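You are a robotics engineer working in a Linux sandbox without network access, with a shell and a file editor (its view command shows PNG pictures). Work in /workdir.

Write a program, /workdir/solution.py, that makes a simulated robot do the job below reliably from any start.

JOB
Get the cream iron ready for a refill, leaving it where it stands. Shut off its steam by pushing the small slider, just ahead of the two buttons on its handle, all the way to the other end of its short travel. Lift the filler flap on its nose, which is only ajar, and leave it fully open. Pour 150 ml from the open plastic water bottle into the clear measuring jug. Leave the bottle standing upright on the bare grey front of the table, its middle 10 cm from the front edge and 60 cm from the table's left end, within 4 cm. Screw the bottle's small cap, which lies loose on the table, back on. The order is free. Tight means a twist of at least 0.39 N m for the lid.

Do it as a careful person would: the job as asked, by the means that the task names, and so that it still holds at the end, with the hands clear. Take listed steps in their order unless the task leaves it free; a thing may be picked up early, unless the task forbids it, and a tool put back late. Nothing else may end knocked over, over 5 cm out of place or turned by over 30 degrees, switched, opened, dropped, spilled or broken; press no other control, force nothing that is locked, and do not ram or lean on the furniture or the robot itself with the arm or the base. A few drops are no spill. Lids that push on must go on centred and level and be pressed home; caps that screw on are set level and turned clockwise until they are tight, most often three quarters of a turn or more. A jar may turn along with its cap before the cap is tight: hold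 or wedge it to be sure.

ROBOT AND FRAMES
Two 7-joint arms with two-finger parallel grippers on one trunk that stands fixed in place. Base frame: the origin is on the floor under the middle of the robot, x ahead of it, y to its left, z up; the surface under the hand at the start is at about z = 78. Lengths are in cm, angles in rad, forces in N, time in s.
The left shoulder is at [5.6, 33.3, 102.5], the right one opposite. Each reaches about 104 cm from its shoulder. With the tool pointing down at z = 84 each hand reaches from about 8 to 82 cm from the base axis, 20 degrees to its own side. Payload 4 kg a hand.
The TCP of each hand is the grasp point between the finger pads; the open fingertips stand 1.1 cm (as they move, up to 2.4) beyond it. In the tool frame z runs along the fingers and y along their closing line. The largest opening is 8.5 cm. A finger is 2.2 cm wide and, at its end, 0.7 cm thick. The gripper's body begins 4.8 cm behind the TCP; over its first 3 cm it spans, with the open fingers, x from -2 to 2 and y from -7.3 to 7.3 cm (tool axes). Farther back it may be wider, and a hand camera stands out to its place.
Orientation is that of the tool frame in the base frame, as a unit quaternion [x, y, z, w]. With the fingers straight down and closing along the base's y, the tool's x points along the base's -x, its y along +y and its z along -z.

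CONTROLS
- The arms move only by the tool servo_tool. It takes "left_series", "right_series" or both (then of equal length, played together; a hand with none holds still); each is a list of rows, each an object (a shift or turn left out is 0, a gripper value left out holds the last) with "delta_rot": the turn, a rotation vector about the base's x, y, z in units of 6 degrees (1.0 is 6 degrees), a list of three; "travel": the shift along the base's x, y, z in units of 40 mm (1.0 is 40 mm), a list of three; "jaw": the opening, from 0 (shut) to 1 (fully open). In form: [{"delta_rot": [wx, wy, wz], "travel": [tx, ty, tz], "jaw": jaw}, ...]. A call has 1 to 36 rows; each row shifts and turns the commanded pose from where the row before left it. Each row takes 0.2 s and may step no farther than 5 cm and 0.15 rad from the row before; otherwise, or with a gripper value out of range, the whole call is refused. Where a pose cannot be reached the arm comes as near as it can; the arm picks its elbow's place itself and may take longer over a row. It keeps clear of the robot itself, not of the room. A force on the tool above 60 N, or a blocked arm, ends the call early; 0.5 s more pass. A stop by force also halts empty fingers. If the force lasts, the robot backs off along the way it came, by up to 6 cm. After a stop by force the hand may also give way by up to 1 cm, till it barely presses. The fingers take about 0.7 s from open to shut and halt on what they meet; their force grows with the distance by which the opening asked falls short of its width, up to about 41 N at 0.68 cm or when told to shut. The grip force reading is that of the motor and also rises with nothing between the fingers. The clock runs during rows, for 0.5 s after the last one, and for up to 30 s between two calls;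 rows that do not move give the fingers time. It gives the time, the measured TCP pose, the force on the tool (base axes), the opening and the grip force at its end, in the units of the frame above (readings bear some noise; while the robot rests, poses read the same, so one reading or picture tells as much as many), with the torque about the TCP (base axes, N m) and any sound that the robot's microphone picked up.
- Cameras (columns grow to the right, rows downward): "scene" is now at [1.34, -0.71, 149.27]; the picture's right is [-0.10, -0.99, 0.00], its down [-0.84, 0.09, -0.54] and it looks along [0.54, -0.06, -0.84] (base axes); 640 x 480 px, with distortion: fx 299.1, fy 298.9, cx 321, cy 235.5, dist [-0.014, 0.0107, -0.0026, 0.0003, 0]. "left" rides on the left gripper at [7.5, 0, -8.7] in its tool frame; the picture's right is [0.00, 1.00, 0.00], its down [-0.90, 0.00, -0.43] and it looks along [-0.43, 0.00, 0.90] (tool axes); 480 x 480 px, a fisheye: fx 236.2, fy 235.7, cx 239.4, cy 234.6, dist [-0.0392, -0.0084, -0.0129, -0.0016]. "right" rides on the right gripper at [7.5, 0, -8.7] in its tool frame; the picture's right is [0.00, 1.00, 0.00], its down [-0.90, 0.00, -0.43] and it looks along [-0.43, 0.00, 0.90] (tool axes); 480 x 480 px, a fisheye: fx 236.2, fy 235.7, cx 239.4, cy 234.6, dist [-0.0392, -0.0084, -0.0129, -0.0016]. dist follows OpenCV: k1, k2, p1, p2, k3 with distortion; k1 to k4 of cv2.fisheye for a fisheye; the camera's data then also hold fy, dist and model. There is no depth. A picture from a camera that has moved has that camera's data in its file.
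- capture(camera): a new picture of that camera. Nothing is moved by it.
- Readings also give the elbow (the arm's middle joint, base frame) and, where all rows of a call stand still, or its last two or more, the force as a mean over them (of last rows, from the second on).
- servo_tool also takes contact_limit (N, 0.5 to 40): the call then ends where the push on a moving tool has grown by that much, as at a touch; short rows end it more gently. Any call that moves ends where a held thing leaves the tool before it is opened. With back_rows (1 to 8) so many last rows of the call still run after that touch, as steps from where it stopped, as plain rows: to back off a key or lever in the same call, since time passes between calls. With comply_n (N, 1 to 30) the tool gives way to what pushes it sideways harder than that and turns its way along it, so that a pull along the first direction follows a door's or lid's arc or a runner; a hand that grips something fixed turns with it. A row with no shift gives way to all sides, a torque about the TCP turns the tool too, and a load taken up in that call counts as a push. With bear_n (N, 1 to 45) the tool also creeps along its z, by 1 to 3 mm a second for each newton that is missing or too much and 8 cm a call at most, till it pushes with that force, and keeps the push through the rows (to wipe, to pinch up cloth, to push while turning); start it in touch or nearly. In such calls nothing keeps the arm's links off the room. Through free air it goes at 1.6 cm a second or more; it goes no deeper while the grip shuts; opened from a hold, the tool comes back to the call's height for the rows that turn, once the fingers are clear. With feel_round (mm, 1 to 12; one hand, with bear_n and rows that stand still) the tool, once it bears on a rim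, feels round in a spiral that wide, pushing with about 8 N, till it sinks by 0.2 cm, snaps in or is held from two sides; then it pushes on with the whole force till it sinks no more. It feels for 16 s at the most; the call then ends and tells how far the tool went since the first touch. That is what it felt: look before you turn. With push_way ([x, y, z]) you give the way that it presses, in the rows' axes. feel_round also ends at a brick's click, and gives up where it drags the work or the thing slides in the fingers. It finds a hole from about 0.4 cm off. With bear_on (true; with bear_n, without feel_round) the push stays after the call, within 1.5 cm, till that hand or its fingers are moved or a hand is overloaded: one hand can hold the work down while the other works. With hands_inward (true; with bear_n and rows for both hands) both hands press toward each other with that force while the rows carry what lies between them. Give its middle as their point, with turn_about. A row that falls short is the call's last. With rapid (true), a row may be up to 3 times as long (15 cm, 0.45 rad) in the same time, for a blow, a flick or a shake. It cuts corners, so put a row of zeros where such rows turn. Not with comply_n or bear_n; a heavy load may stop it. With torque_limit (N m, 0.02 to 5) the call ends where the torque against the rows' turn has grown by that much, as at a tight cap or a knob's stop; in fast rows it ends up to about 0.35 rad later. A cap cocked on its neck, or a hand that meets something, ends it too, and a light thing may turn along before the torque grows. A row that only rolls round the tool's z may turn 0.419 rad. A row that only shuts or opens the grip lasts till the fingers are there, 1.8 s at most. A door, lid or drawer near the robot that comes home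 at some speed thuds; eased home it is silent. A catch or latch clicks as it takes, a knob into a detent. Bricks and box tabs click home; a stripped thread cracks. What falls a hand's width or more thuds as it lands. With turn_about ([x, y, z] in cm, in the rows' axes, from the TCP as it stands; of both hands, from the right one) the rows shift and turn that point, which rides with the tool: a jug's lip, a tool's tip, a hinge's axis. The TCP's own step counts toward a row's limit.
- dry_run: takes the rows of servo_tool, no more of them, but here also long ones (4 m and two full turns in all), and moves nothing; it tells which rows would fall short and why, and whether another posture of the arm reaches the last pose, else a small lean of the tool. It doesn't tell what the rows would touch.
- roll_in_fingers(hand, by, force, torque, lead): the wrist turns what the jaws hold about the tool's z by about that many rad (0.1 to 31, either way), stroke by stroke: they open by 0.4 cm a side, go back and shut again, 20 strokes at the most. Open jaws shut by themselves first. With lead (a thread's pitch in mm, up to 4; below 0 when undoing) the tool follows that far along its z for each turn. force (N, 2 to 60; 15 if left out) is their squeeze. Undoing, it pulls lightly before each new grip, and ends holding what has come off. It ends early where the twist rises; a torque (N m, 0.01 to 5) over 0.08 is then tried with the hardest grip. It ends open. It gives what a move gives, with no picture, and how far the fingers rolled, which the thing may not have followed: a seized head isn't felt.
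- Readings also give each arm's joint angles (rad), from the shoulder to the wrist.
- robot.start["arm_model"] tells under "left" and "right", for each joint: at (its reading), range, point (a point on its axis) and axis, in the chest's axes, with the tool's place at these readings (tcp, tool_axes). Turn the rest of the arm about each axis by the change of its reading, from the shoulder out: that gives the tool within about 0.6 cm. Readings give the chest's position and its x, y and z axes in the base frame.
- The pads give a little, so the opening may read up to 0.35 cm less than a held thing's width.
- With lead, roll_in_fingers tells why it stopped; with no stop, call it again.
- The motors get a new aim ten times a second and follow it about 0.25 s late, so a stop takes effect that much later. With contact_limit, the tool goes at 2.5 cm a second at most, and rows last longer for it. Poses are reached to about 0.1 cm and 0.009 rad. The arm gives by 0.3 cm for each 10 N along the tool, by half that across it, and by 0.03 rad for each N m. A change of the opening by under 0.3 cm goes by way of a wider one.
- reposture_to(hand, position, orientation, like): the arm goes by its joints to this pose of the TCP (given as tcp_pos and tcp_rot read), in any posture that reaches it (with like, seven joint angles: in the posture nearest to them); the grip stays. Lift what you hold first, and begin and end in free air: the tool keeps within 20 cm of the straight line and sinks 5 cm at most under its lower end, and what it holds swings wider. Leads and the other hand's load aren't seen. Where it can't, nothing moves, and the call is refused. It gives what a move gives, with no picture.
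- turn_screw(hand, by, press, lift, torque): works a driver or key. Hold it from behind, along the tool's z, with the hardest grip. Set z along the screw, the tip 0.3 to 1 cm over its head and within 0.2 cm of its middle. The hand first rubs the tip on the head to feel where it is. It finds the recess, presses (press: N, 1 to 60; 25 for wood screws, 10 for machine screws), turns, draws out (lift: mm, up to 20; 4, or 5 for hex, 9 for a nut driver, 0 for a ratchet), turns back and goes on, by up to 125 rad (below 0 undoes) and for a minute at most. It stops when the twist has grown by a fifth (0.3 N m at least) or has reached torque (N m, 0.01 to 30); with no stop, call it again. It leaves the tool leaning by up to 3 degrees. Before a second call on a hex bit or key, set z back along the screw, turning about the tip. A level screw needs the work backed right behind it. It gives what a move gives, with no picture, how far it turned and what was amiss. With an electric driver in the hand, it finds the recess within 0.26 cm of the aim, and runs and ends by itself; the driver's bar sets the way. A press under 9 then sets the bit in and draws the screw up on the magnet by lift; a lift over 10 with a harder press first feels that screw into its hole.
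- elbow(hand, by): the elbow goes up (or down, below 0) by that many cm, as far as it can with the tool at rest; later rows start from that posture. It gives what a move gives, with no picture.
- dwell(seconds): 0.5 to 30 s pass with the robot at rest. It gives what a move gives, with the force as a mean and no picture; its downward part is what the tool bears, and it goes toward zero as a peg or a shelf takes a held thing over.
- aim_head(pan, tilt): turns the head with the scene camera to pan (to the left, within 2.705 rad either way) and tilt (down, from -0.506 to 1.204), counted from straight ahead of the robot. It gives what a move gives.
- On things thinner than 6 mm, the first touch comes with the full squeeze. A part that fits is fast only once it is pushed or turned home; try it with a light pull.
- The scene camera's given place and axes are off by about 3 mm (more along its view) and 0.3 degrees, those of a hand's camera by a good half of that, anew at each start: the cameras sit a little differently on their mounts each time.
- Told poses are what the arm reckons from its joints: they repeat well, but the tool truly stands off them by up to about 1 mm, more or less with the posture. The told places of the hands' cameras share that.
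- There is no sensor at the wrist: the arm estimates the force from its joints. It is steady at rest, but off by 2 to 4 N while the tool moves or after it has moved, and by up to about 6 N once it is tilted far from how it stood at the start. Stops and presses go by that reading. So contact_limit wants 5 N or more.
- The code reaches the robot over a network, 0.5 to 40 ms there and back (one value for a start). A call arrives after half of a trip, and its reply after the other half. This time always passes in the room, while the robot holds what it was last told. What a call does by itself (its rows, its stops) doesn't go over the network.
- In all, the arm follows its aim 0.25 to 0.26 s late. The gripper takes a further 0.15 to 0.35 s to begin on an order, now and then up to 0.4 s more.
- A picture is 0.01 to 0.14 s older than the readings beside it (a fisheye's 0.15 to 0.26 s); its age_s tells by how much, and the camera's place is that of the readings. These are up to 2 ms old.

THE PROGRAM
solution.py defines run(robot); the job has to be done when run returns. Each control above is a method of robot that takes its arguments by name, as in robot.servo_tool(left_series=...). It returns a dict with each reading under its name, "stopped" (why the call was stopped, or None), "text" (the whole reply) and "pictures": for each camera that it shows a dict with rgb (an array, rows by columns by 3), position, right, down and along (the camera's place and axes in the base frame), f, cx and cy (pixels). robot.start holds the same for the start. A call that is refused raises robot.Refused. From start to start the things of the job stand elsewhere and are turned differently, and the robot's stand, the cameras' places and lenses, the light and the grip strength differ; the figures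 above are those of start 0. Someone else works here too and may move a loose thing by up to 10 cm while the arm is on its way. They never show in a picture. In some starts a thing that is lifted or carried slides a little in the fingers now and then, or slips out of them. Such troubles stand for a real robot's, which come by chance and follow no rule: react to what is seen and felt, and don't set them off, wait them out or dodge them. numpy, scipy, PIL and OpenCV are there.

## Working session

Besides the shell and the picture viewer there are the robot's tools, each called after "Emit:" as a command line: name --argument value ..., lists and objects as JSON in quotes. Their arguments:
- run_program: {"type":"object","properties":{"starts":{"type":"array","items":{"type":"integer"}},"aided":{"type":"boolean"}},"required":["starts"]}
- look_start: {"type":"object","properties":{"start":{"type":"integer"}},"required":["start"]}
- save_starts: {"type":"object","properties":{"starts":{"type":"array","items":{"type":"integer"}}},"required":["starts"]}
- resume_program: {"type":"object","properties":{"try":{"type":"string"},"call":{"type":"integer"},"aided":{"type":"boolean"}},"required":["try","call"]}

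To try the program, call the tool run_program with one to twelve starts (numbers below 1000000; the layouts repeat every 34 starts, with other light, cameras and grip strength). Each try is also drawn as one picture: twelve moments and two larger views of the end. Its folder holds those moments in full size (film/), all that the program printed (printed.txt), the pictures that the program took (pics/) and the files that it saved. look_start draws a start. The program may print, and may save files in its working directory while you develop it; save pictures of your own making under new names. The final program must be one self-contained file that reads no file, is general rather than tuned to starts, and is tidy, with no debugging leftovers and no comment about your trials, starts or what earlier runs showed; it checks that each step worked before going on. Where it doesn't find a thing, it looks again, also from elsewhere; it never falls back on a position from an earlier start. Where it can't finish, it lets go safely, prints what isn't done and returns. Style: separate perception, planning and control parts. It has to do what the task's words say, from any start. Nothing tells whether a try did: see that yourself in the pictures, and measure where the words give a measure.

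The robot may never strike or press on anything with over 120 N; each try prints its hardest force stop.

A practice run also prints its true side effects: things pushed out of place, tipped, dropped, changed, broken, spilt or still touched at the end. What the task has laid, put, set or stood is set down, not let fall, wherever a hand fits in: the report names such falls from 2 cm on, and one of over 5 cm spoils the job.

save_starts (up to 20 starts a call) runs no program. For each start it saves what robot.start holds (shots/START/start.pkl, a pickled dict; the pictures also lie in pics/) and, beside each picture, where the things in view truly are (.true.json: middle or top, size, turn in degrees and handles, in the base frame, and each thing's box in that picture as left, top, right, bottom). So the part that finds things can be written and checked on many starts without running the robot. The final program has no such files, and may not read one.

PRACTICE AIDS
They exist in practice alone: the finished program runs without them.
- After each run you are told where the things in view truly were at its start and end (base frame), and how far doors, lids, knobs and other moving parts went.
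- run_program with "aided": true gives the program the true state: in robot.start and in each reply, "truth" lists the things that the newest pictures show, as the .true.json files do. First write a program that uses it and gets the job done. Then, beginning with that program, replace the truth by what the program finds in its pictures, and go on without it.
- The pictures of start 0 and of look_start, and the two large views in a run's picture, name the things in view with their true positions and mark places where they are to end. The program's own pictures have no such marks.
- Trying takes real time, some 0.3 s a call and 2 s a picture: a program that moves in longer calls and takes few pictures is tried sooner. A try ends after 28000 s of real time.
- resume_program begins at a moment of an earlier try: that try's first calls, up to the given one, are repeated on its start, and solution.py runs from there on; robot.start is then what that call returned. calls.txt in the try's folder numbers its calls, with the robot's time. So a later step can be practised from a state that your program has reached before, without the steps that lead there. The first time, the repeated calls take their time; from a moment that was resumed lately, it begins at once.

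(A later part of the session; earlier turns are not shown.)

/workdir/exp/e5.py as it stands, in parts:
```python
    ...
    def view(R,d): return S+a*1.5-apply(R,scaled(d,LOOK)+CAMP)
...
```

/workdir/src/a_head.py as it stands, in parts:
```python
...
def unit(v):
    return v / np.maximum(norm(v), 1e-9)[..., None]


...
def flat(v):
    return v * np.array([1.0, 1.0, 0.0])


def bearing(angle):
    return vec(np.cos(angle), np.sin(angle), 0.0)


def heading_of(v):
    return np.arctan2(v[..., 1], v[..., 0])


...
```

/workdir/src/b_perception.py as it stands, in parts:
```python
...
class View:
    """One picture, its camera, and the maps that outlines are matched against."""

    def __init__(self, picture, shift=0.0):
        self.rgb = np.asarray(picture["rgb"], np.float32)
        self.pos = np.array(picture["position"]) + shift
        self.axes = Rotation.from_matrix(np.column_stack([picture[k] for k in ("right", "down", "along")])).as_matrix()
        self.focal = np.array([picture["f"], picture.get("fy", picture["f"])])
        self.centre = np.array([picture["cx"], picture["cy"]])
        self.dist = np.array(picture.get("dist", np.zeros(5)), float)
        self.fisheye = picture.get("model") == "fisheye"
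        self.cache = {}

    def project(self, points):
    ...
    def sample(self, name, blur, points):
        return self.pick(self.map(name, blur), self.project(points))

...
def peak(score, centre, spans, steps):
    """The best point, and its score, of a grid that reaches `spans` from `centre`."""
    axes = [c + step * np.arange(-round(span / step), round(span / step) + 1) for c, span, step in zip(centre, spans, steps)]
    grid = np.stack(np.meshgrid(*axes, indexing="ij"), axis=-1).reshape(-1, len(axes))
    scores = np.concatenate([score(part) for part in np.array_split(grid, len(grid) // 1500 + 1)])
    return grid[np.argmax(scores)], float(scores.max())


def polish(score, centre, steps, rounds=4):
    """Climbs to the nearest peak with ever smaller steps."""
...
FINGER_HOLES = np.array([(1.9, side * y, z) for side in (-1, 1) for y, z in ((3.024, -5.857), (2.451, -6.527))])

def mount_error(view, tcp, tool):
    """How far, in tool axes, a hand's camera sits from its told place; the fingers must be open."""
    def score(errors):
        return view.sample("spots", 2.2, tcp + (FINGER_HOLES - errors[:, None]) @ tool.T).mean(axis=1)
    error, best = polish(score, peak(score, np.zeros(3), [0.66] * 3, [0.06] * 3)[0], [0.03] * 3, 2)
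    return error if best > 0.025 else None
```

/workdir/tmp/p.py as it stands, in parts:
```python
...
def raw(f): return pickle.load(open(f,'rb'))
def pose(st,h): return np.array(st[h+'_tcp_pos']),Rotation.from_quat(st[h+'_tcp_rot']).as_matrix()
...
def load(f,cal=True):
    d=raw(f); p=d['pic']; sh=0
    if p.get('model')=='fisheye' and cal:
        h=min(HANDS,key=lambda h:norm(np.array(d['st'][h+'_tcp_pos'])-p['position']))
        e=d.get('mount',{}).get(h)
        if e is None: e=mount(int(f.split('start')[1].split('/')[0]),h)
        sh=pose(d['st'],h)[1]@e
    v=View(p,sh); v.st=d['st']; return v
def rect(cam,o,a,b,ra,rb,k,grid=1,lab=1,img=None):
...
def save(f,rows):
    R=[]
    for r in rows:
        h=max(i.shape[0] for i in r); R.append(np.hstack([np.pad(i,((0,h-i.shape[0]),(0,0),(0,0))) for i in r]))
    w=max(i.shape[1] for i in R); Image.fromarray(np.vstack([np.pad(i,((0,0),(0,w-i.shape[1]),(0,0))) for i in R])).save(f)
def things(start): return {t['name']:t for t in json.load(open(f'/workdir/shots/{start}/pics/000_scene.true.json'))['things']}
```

```bash
cd /workdir && cat > tmp/t2.py <<'E'
exec(open('/workdir/tmp/p.py').read())
np.set_printoptions(precision=3)
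for r,s in(('008_start1',1),('008_start4',4)):
    for h,fs in(('left','start pl f20 h0 h1 h7'),('right','start pr i0 i1 i2 i3 i6 c0')):
        for f in fs.split():
            if f=='start': st=raw(f'shots/{s}/start.pkl'); v=View(st['pictures'][h]); v.st=st
            else: v=load(f'runs/{r}/{f}.pkl',False)
            tcp,tool=pose(v.st,h); e=mount_error(v,tcp,tool); o=(v.pos-tcp)@tool
            print(r,h,f,'told',o,'true',o+e,'axes',np.degrees(Rotation.from_matrix(tool.T@v.axes).as_euler('zyx')).round(2),v.st[h+'_grip_width'])
d=raw('runs/008_start1/pl.pkl'); print({k:v for k,v in d['pic'].items() if k!='rgb'},d['st']['left_tcp_pos'],d['st']['left_tcp_rot'])
E
python3 tmp/t2.py
```

```text
008_start1 left start told [ 7.523 -0.092 -8.765] true [ 7.268 -0.137 -8.6  ] axes [ 90.06 -25.42  -0.01] 8.51
008_start1 left pl told [ 7.52   0.111 -8.764] true [ 7.28  -0.129 -8.614] axes [ 90.08 -25.5    0.05] 8.51
008_start1 left f20 told [ 7.571  0.017 -8.631] true [ 7.286 -0.133 -8.616] axes [ 90.02 -25.52  -0.07] 8.51
008_start1 left h0 told [ 7.563 -0.081 -8.65 ] true [ 7.278 -0.141 -8.62 ] axes [ 89.96 -25.49  -0.05] 8.51
008_start1 left h1 told [ 7.561 -0.068 -8.661] true [ 7.276 -0.158 -8.601] axes [ 89.93 -25.49  -0.17] 8.51
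008_start1 left h7 told [ 7.53  -0.061 -8.65 ] true [ 7.29  -0.136 -8.635] axes [ 89.97 -25.41  -0.02] 8.48
008_start1 right start told [ 7.482  0.    -8.805] true [ 7.557  0.12  -9.075] axes [ 90.03 -25.5   -0.03] 8.51
008_start1 right pr told [ 7.538 -0.011 -8.796] true [ 7.568  0.124 -9.081] axes [ 90.01 -25.5    0.06] 8.51
008_start1 right i0 told [ 7.578 -0.011 -8.8  ] true [ 7.578  0.124 -9.085] axes [ 90.03 -25.51   0.05] 8.51
008_start1 right i1 told [ 7.541  0.018 -8.791] true [ 7.571  0.108 -9.091] axes [ 89.97 -25.45   0.07] 8.51
008_start1 right i2 told [ 7.552 -0.021 -8.807] true [ 7.567  0.129 -9.092] axes [ 90.09 -25.47   0.07] 8.51
008_start1 right i3 told [ 7.561 -0.011 -8.799] true [ 7.561  0.124 -9.084] axes [ 90.11 -25.43   0.  ] 8.51
008_start1 right i6 told [ 7.591 -0.04  -8.762] true [ 7.576  0.125 -9.092] axes [ 90.04 -25.5    0.01] 8.51
008_start1 right c0 told [ 7.526  0.015 -8.794] true [ 7.571  0.12  -9.094] axes [ 90.04 -25.42   0.09] 8.51
008_start4 left start told [ 7.51   0.115 -8.76 ] true [ 7.39  -0.005 -8.595] axes [ 89.95 -25.38   0.03] 8.52
008_start4 left pl told [ 7.519 -0.115 -8.748] true [ 7.429 -0.01  -8.598] axes [ 89.95 -25.56  -0.08] 8.52
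008_start4 left f20 told [ 7.51  -0.074 -8.82 ] true [ 7.42  -0.029 -8.61 ] axes [ 89.79 -25.44  -0.14] 8.52
008_start4 left h0 told [ 7.539 -0.048 -8.838] true [ 7.404 -0.018 -8.583] axes [ 89.93 -25.58  -0.01] 8.52
008_start4 left h1 told [ 7.519 -0.039 -8.791] true [ 7.414 -0.024 -8.596] axes [ 89.91 -25.54  -0.  ] 8.52
008_start4 left h7 told [ 7.504 -0.054 -8.867] true [ 7.264 -0.084 -8.552] axes [ 89.93 -25.36  -0.06] 8.52
008_start4 right start told [ 7.535 -0.01  -8.83 ] true [ 7.58   0.155 -8.605] axes [ 90.   -25.38   0.12] 8.52
008_start4 right pr told [ 7.528  0.01  -8.8  ] true [ 7.603  0.145 -8.605] axes [ 90.04 -25.56  -0.08] 8.52
008_start4 right i0 told [ 7.546  0.03  -8.803] true [ 7.591  0.135 -8.593] axes [ 89.93 -25.54  -0.02] 8.52
008_start4 right i1 told [ 7.543  0.005 -8.84 ] true [ 7.588  0.14  -8.6  ] axes [ 90.03 -25.51  -0.02] 8.52
008_start4 right i2 told [ 7.498  0.045 -8.797] true [ 7.588  0.135 -8.602] axes [ 89.94 -25.5    0.02] 8.52
008_start4 right i3 told [ 7.532 -0.01  -8.806] true [ 7.592  0.14  -8.596] axes [ 90.   -25.54   0.06] 8.52
008_start4 right i6 told [ 7.542  0.012 -8.781] true [ 7.617  0.132 -8.601] axes [ 89.99 -25.65   0.06] 8.52
008_start4 right c0 told [ 7.516 -0.024 -8.802] true [ 7.591  0.141 -8.592] axes [ 89.88 -25.65   0.1 ] 8.52
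{'position': array([ 42.02,  41.49, 132.81]), 'right': array([-0.092, -0.996, -0.005]), 'down': array([-0.991,  0.091,  0.095]), 'along': array([-0.094,  0.013, -0.995]), 'f': 236.2, 'cx': 239.4, 'cy': 234.6, 'fy': 235.7, 'dist': array([-0.039, -0.008, -0.013, -0.002]), 'model': 'fisheye', 'age_s': 0.179} [37.99, 42.01, 122.0] [0.984, -0.045, 0.174, 0.006]
```

```bash
cd /workdir && python3 - <<'E'
s=open('src/b_perception.py').read()
s=s.replace('''    def __init__(self, picture, shift=0.0):''','''    def __init__(self, picture, pos=None):''').replace('''np.array(picture["position"]) + shift''','''np.array(picture["position"]) if pos is None else pos''')
a=s.index('def mount_error')
s=s[:a]+'''def find_mount(view, tcp, tool):
    """Where a hand's camera truly sits in its tool frame, from the holes in the open fingers; or None."""
    told = (view.pos - tcp) @ tool

    def score(mounts):
        return view.sample("spots", 2.2, view.pos + (FINGER_HOLES - mounts[:, None]) @ tool.T).mean(axis=1)
    mount, best = polish(score, peak(score, told, [0.72] * 3, [0.06] * 3)[0], [0.03] * 3, 2)
    return mount if best > 0.09 else None
'''
open('src/b_perception.py','w').write(s)
s=open('tmp/p.py').read()
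s=s.replace('mount_error(','find_mount(').replace('sh=0\n','sh=None\n').replace("sh=pose(d['st'],h)[1]@e","sh=pose(d['st'],h)[0]+pose(d['st'],h)[1]@e")
open('tmp/p.py','w').write(s)
E
cat > tmp/t3.py <<'E'
exec(open('/workdir/tmp/p.py').read())
def S_of(s):
    T=things(s); off=np.array(T['bare front of the table']['top'])-vec(37,-6,78); return vec(75.1,2.02,91.5)+off
a=bearing(deg(25.6)); l=np.cross(UP,a); rows=[]
for r,s in(('008_start1',1),('008_start4',4)):
    S=S_of(s); rows.append([rect(load(f'runs/{r}/{f}.pkl'),S+0.2*UP,-l,a,(-3.5,3.5),(-6.5,2.5),52,0.5,2) for f in('i0','i1','i2','i3','i6')])
S=S_of(4)
rows.append([rect(load(f'runs/008_start4/{f}.pkl'),S,-a,UP,(-10,7.5),(-7,4),52,1,1) for f in('f0','f20')])
save('tmp/a.png',rows)
for s in (1,3,25): print([t for t in things(s).values() if 'iron' in t['name']],S_of(s))
E
python3 tmp/t3.py
```

```text
[{'name': "iron's steam slider", 'centre': [75.1, 7.0, 91.5], 'moves': 'slides', 'axis': [-0.82, -0.39, 0.43], 'now': 0.8, 'shut_open': [0.0, 0.8], 'box': [287, 137, 293, 142]}, {'name': "iron's filler flap", 'centre': [79.1, 8.9, 88.7], 'moves': 'turns', 'axis': [0.43, -0.9, 0.0], 'pivot': [76.9, 7.9, 90.1], 'now': 20.0, 'shut_open': [0.0, 100.0], 'box': [278, 135, 289, 143]}, {'name': "iron's spray button", 'centre': [72.6, 4.7, 91.7], 'moves': 'slides', 'axis': [0.0, 0.0, -1.0], 'now': -0.0, 'shut_open': [0.0, 0.3], 'box': [293, 140, 303, 150]}, {'name': "iron's heat dial", 'centre': [67.7, 3.5, 85.3], 'handles': [[67.7, 3.5, 86.0]], 'moves': 'turns', 'axis': [0.0, 0.0, 1.0], 'pivot': [67.7, 3.5, 85.2], 'now': 0.0, 'shut_open': [0.0, 270.0], 'box': [293, 169, 306, 184]}, {'name': "iron's steam burst button", 'centre': [71.8, 6.5, 91.7], 'moves': 'slides', 'axis': [0.0, 0.0, -1.0], 'now': -0.0, 'shut_open': [0.0, 0.3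], 'box': [286, 142, 296, 153]}, {'name': 'steam iron', 'centre': [70.0, 4.5, 85.1], 'size': [29.4, 12.8, 13.8], 'yaw': 26.0, 'tilt': 0, 'foot_top_z': [78.1, 92.0], 'handles': [[65.9, 2.6, 90.5]], 'box': [278, 140, 339, 225]}] [75.1   7.02 91.5 ]
[{'name': "iron's steam slider", 'centre': [75.1, 2.0, 91.5], 'moves': 'slides', 'axis': [-0.82, -0.39, 0.43], 'now': 0.8, 'shut_open': [0.0, 0.8], 'box': [291, 133, 298, 138]}, {'name': "iron's filler flap", 'centre': [79.1, 3.9, 88.7], 'moves': 'turns', 'axis': [0.43, -0.9, 0.0], 'pivot': [76.9, 2.9, 90.1], 'now': 20.0, 'shut_open': [0.0, 100.0], 'box': [280, 131, 293, 140]}] [75.1   2.02 91.5 ]
[{'name': "iron's steam slider", 'centre': [75.1, -3.0, 91.5], 'moves': 'slides', 'axis': [-0.82, -0.39, 0.43], 'now': 0.8, 'shut_open': [0.0, 0.8], 'box': [270, 105, 276, 110]}, {'name': "iron's filler flap", 'centre': [79.1, -1.1, 88.7], 'moves': 'turns', 'axis': [0.43, -0.9, 0.0], 'pivot': [76.9, -2.1, 90.1], 'now': 20.0, 'shut_open': [0.0, 100.0], 'box': [259, 105, 272, 114]}, {'name': "iron's steam burst button", 'centre': [71.8, -3.5, 91.7], 'moves': 'slides', 'axis': [0.0, 0.0, -1.0], 'now': -0.0, 'shut_open': [0.0, 0.3], 'box': [271, 111, 282, 120]}, {'name': "iron's spray button", 'centre': [72.6, -5.3, 91.7], 'moves': 'slides', 'axis': [0.0, 0.0, -1.0], 'now': -0.0, 'shut_open': [0.0, 0.3], 'box': [277, 109, 289, 116]}, {'name': "iron's heat dial", 'centre': [67.7, -6.5, 85.3], 'handles': [[67.7, -6.5, 86.0]], 'moves': 'turns', 'axis': [0.0, 0.0, 1.0], 'pivot': [67.7, -6.5, 85.2], 'now': 0.0, 'shut_open': [0.0, 270.0], 'box': [282, 135, 298, 150]}, {'name': 'steam iron', 'centre': [70.0, -5.5, 85.1], 'size': [29.4, 12.8, 13.8], 'yaw': 26.0, 'tilt': 0, 'foot_top_z': [78.1, 92.0], 'handles': [[65.9, -7.4, 90.5]], 'box': [262, 109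, 329, 189]}] [75.1  -2.98 91.5 ]
```

View /workdir/tmp/a.png

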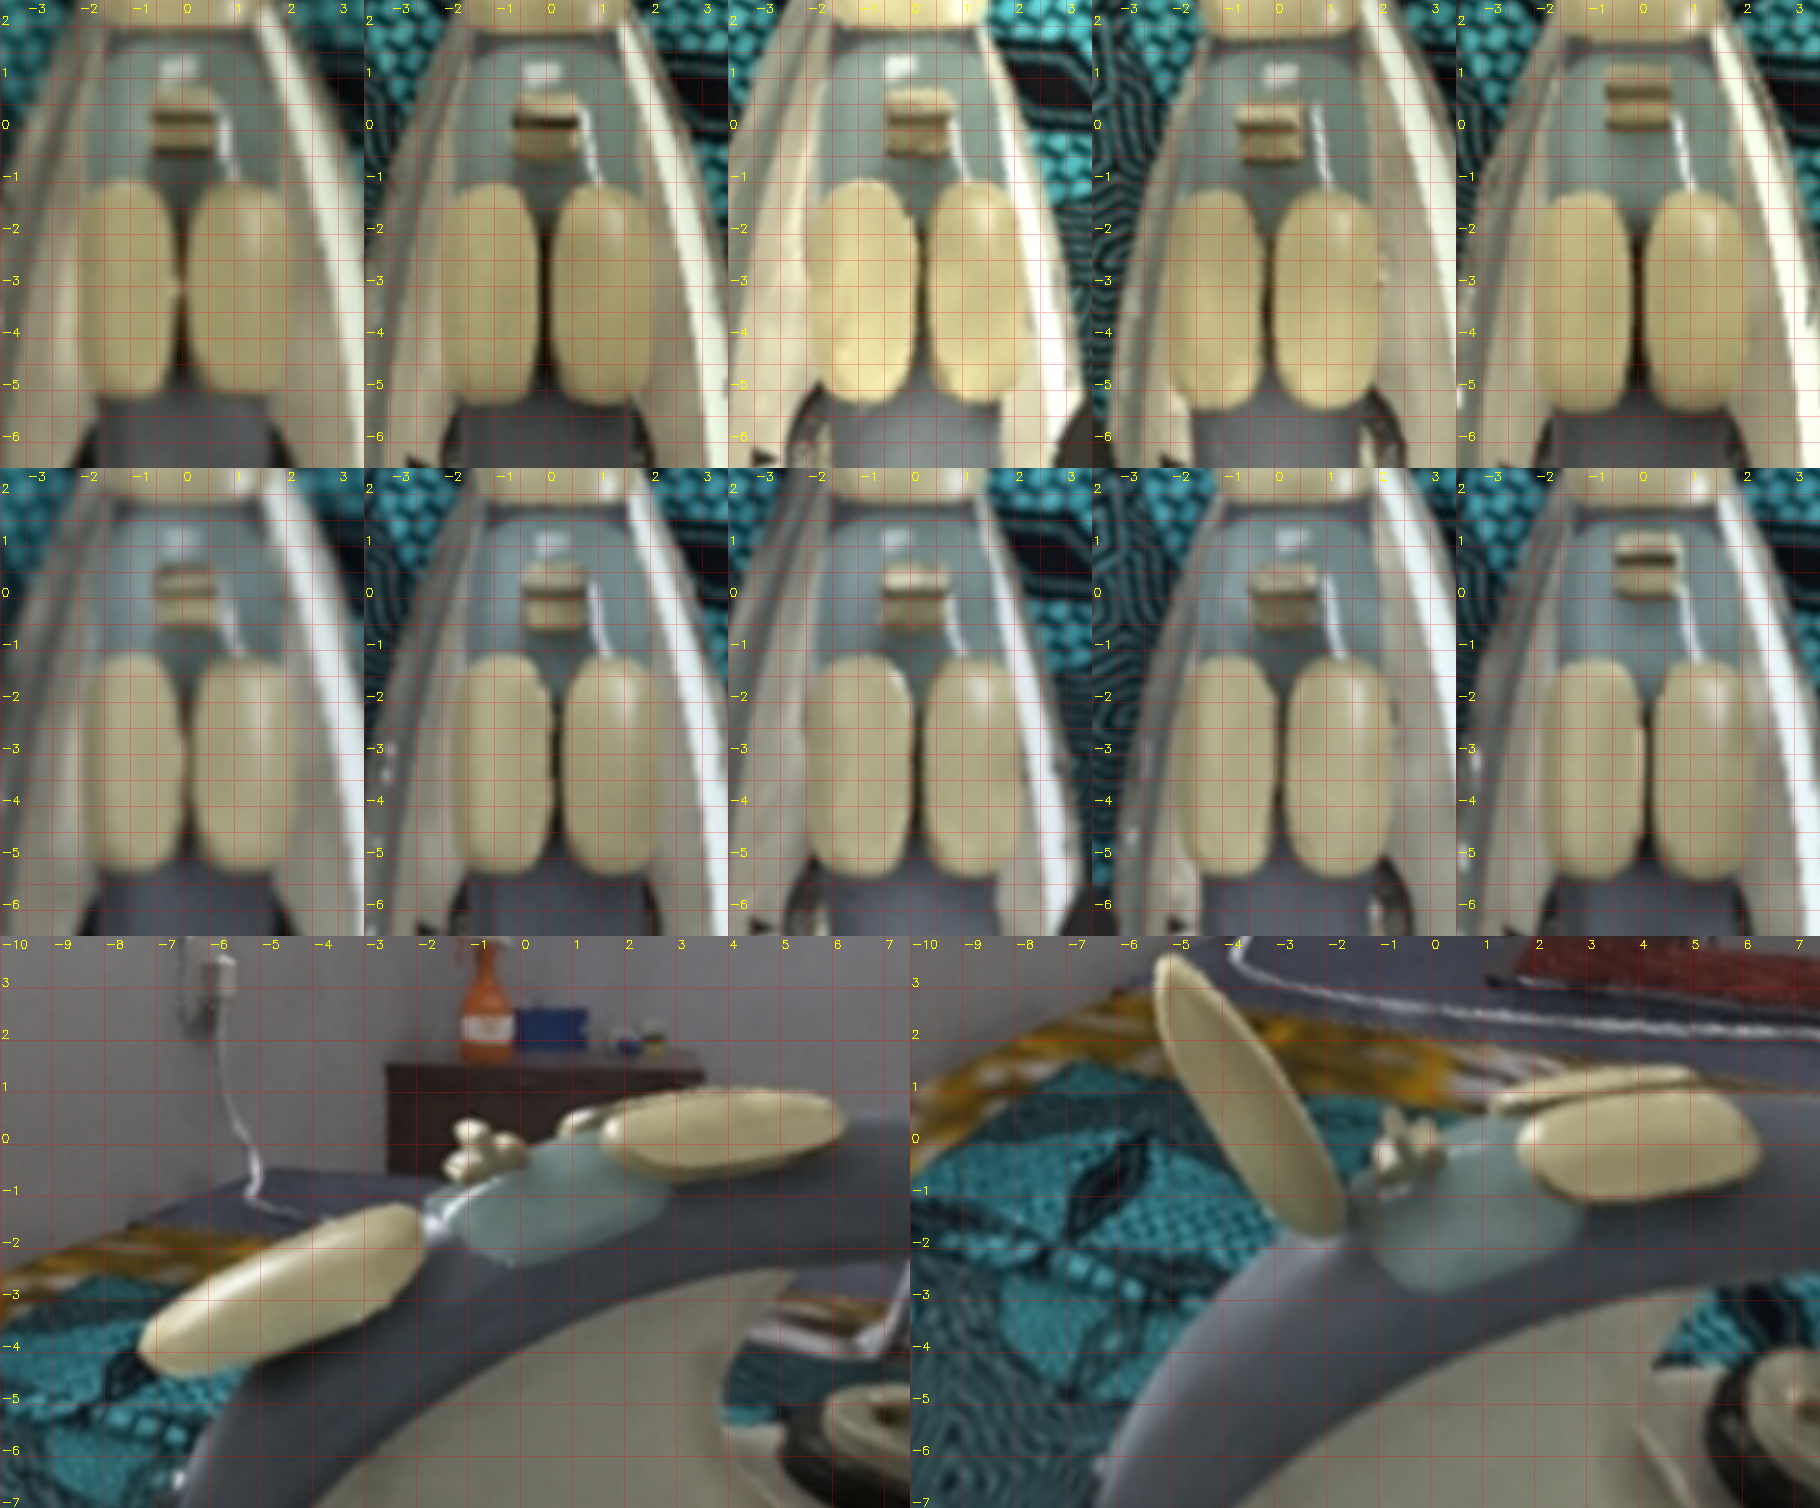

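```bash
cd /workdir && cat >> tmp/p.py <<'E'
def S_of(s):
    T=things(s); off=np.array(T['bare front of the table']['top'])-vec(37,-6,78); return vec(75.1,2.02,91.5)+off
IA=bearing(deg(25.6)); IL=np.cross(UP,IA)
E
cat > tmp/t3.py <<'E'
exec(open('/workdir/tmp/p.py').read())
a,l=IA,IL; rows=[]
d=a*np.cos(deg(27))-UP*np.sin(deg(27))
rows.append([rect(load(f'runs/{r}/{f}.pkl'),S_of(s)+2*a-1.55*UP,-l,d,(-2.5,2.5),(-1,7),50,0.5,2) for r,s in(('008_start1',1),('008_start4',4)) for f in('i1','i2','i3')])
rows.append([rect(load(f'runs/{r}/{f}.pkl'),S_of(s),-a,UP,(-12,24),(-16,4),21,2,1) for r,s,f in(('005_start1',1,'i0'),('005_start1',1,'i1'))])
rows.append([rect(load(f'runs/{r}/{f}.pkl'),S_of(s)+z*UP,-a,-l,(-12,24),(-10,10),21,2,1) for r,s,f,z in(('004_start3',3,'j0',-11),('008_start1',1,'s0',-12.5))])
save('tmp/a.png',rows)
E
python3 tmp/t3.py
```

```text
(no output)
```

View /workdir/tmp/a.png

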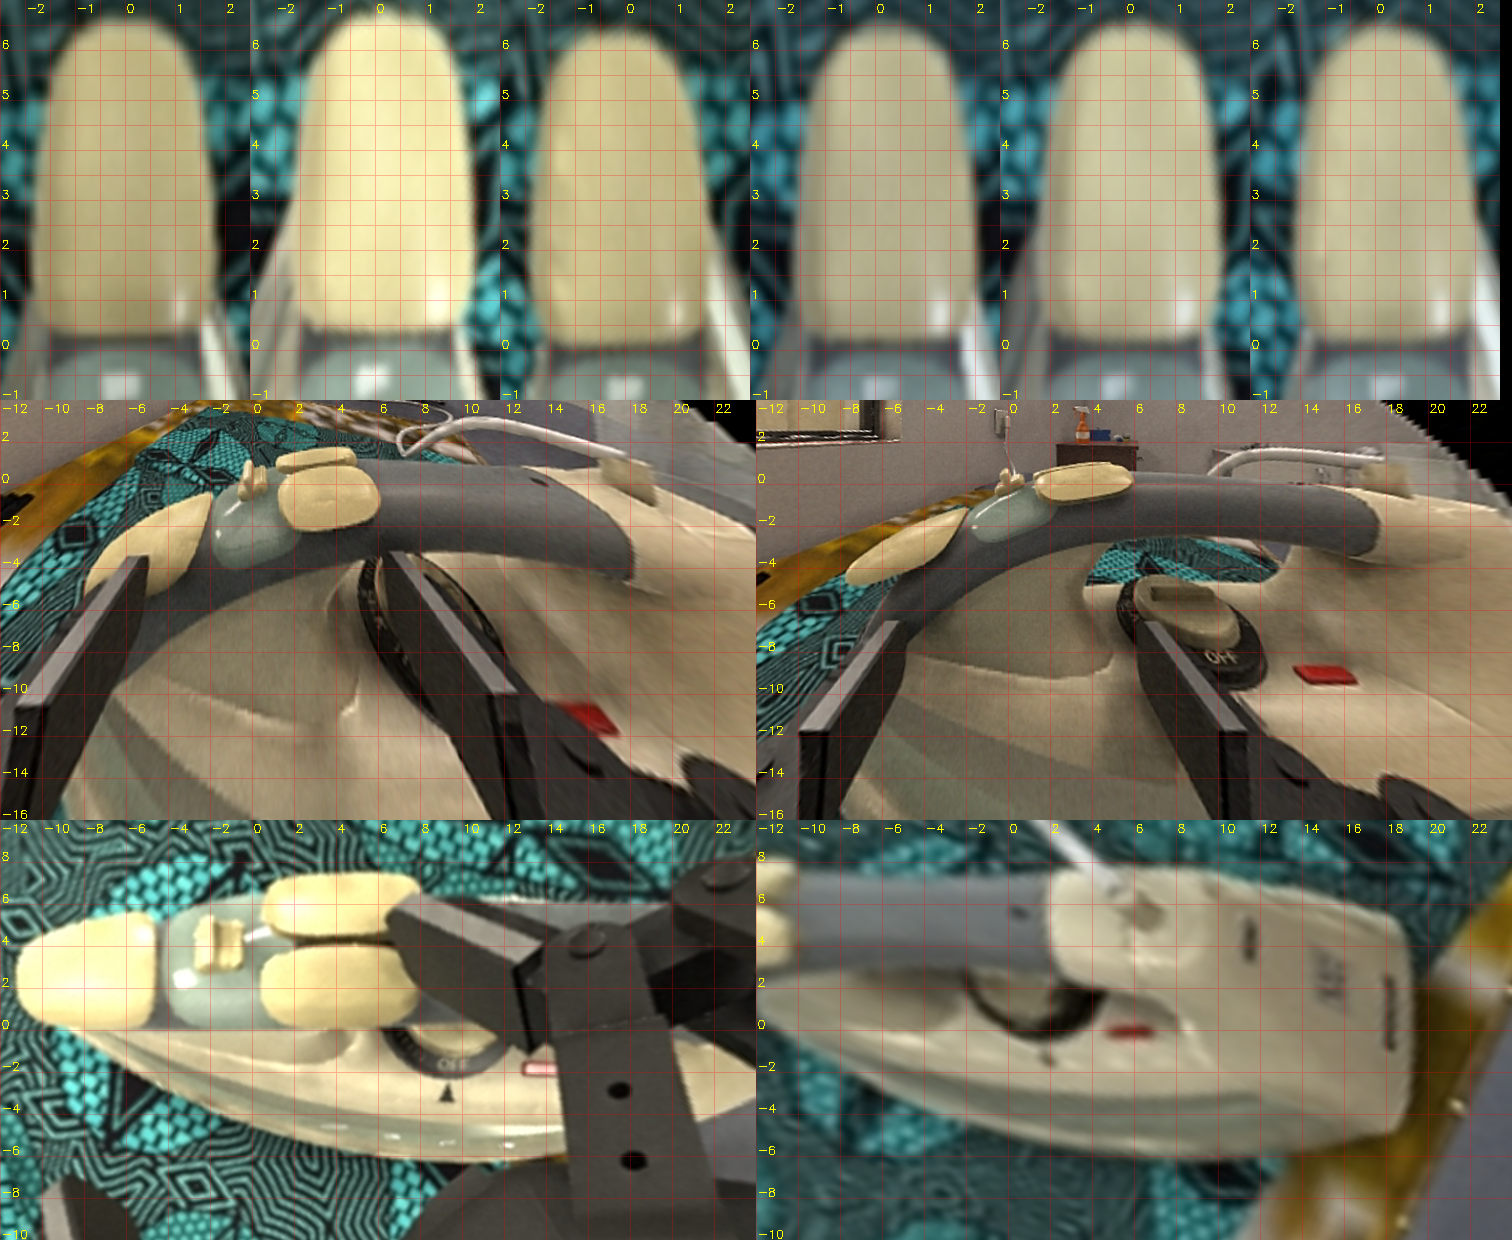

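```bash
cd /workdir && cat > tmp/t3.py <<'E'
exec(open('/workdir/tmp/p.py').read())
jy=deg(-120); J=vec(35.6,-22.8,78)-1.5*bearing(jy); B=vec(48.9,26.8,78)
v=load('runs/007_start0/w00.pkl'); w=load('runs/007_start0/w99.pkl'); print(v.pos-J,np.degrees(heading_of(v.pos-J)))
side=np.cross(UP,unit(flat(J-v.pos)))
rows=[[rect(v,J,-bearing(jy),UP,(-12,9),(-3,18),40,1,1),rect(w,J,-side,UP,(-8,8),(-3,18),40,1,1)]]
g=load('runs/007_start0/g0.pkl'); s2=np.cross(UP,unit(flat(B-g.pos)))
def unroll(v,c,r0,r1,h,z0,z1,k,a0,a1):
    z=np.arange(z1,z0,-1/k); an=np.arange(a0,a1,1/k/r0); r=r0+(r1-r0)*z/h
    X=c+r[:,None,None]*bearing(an)[None]+z[:,None,None]*UP
    im=np.clip(cv2.remap(v.rgb,v.project(X),None,cv2.INTER_CUBIC),0,255).astype(np.uint8)
    for q in range(int(z0),int(z1)+1): y=int((z1-q)*k); cv2.line(im,(0,y),(15,y),(255,255,0),1); cv2.putText(im,str(q),(16,y+4),0,0.4,(255,255,0),1)
    return im
h=heading_of(v.pos-J)
rows.append([rect(g,B,-s2,UP,(-4.5,4.5),(-3,23),28,1,1),unroll(w,J,4.75,5.9,14.5,-1,16,43,h-1.6,h+1.6),unroll(w,J,4.6,5.75,14.5,-1,16,43,h+np.pi-1.4,h+np.pi+1.4)])
save('tmp/a.png',rows)
E
python3 tmp/t3.py
```

```text
[ 10.22 -15.71  19.75] -56.96053131570013
```

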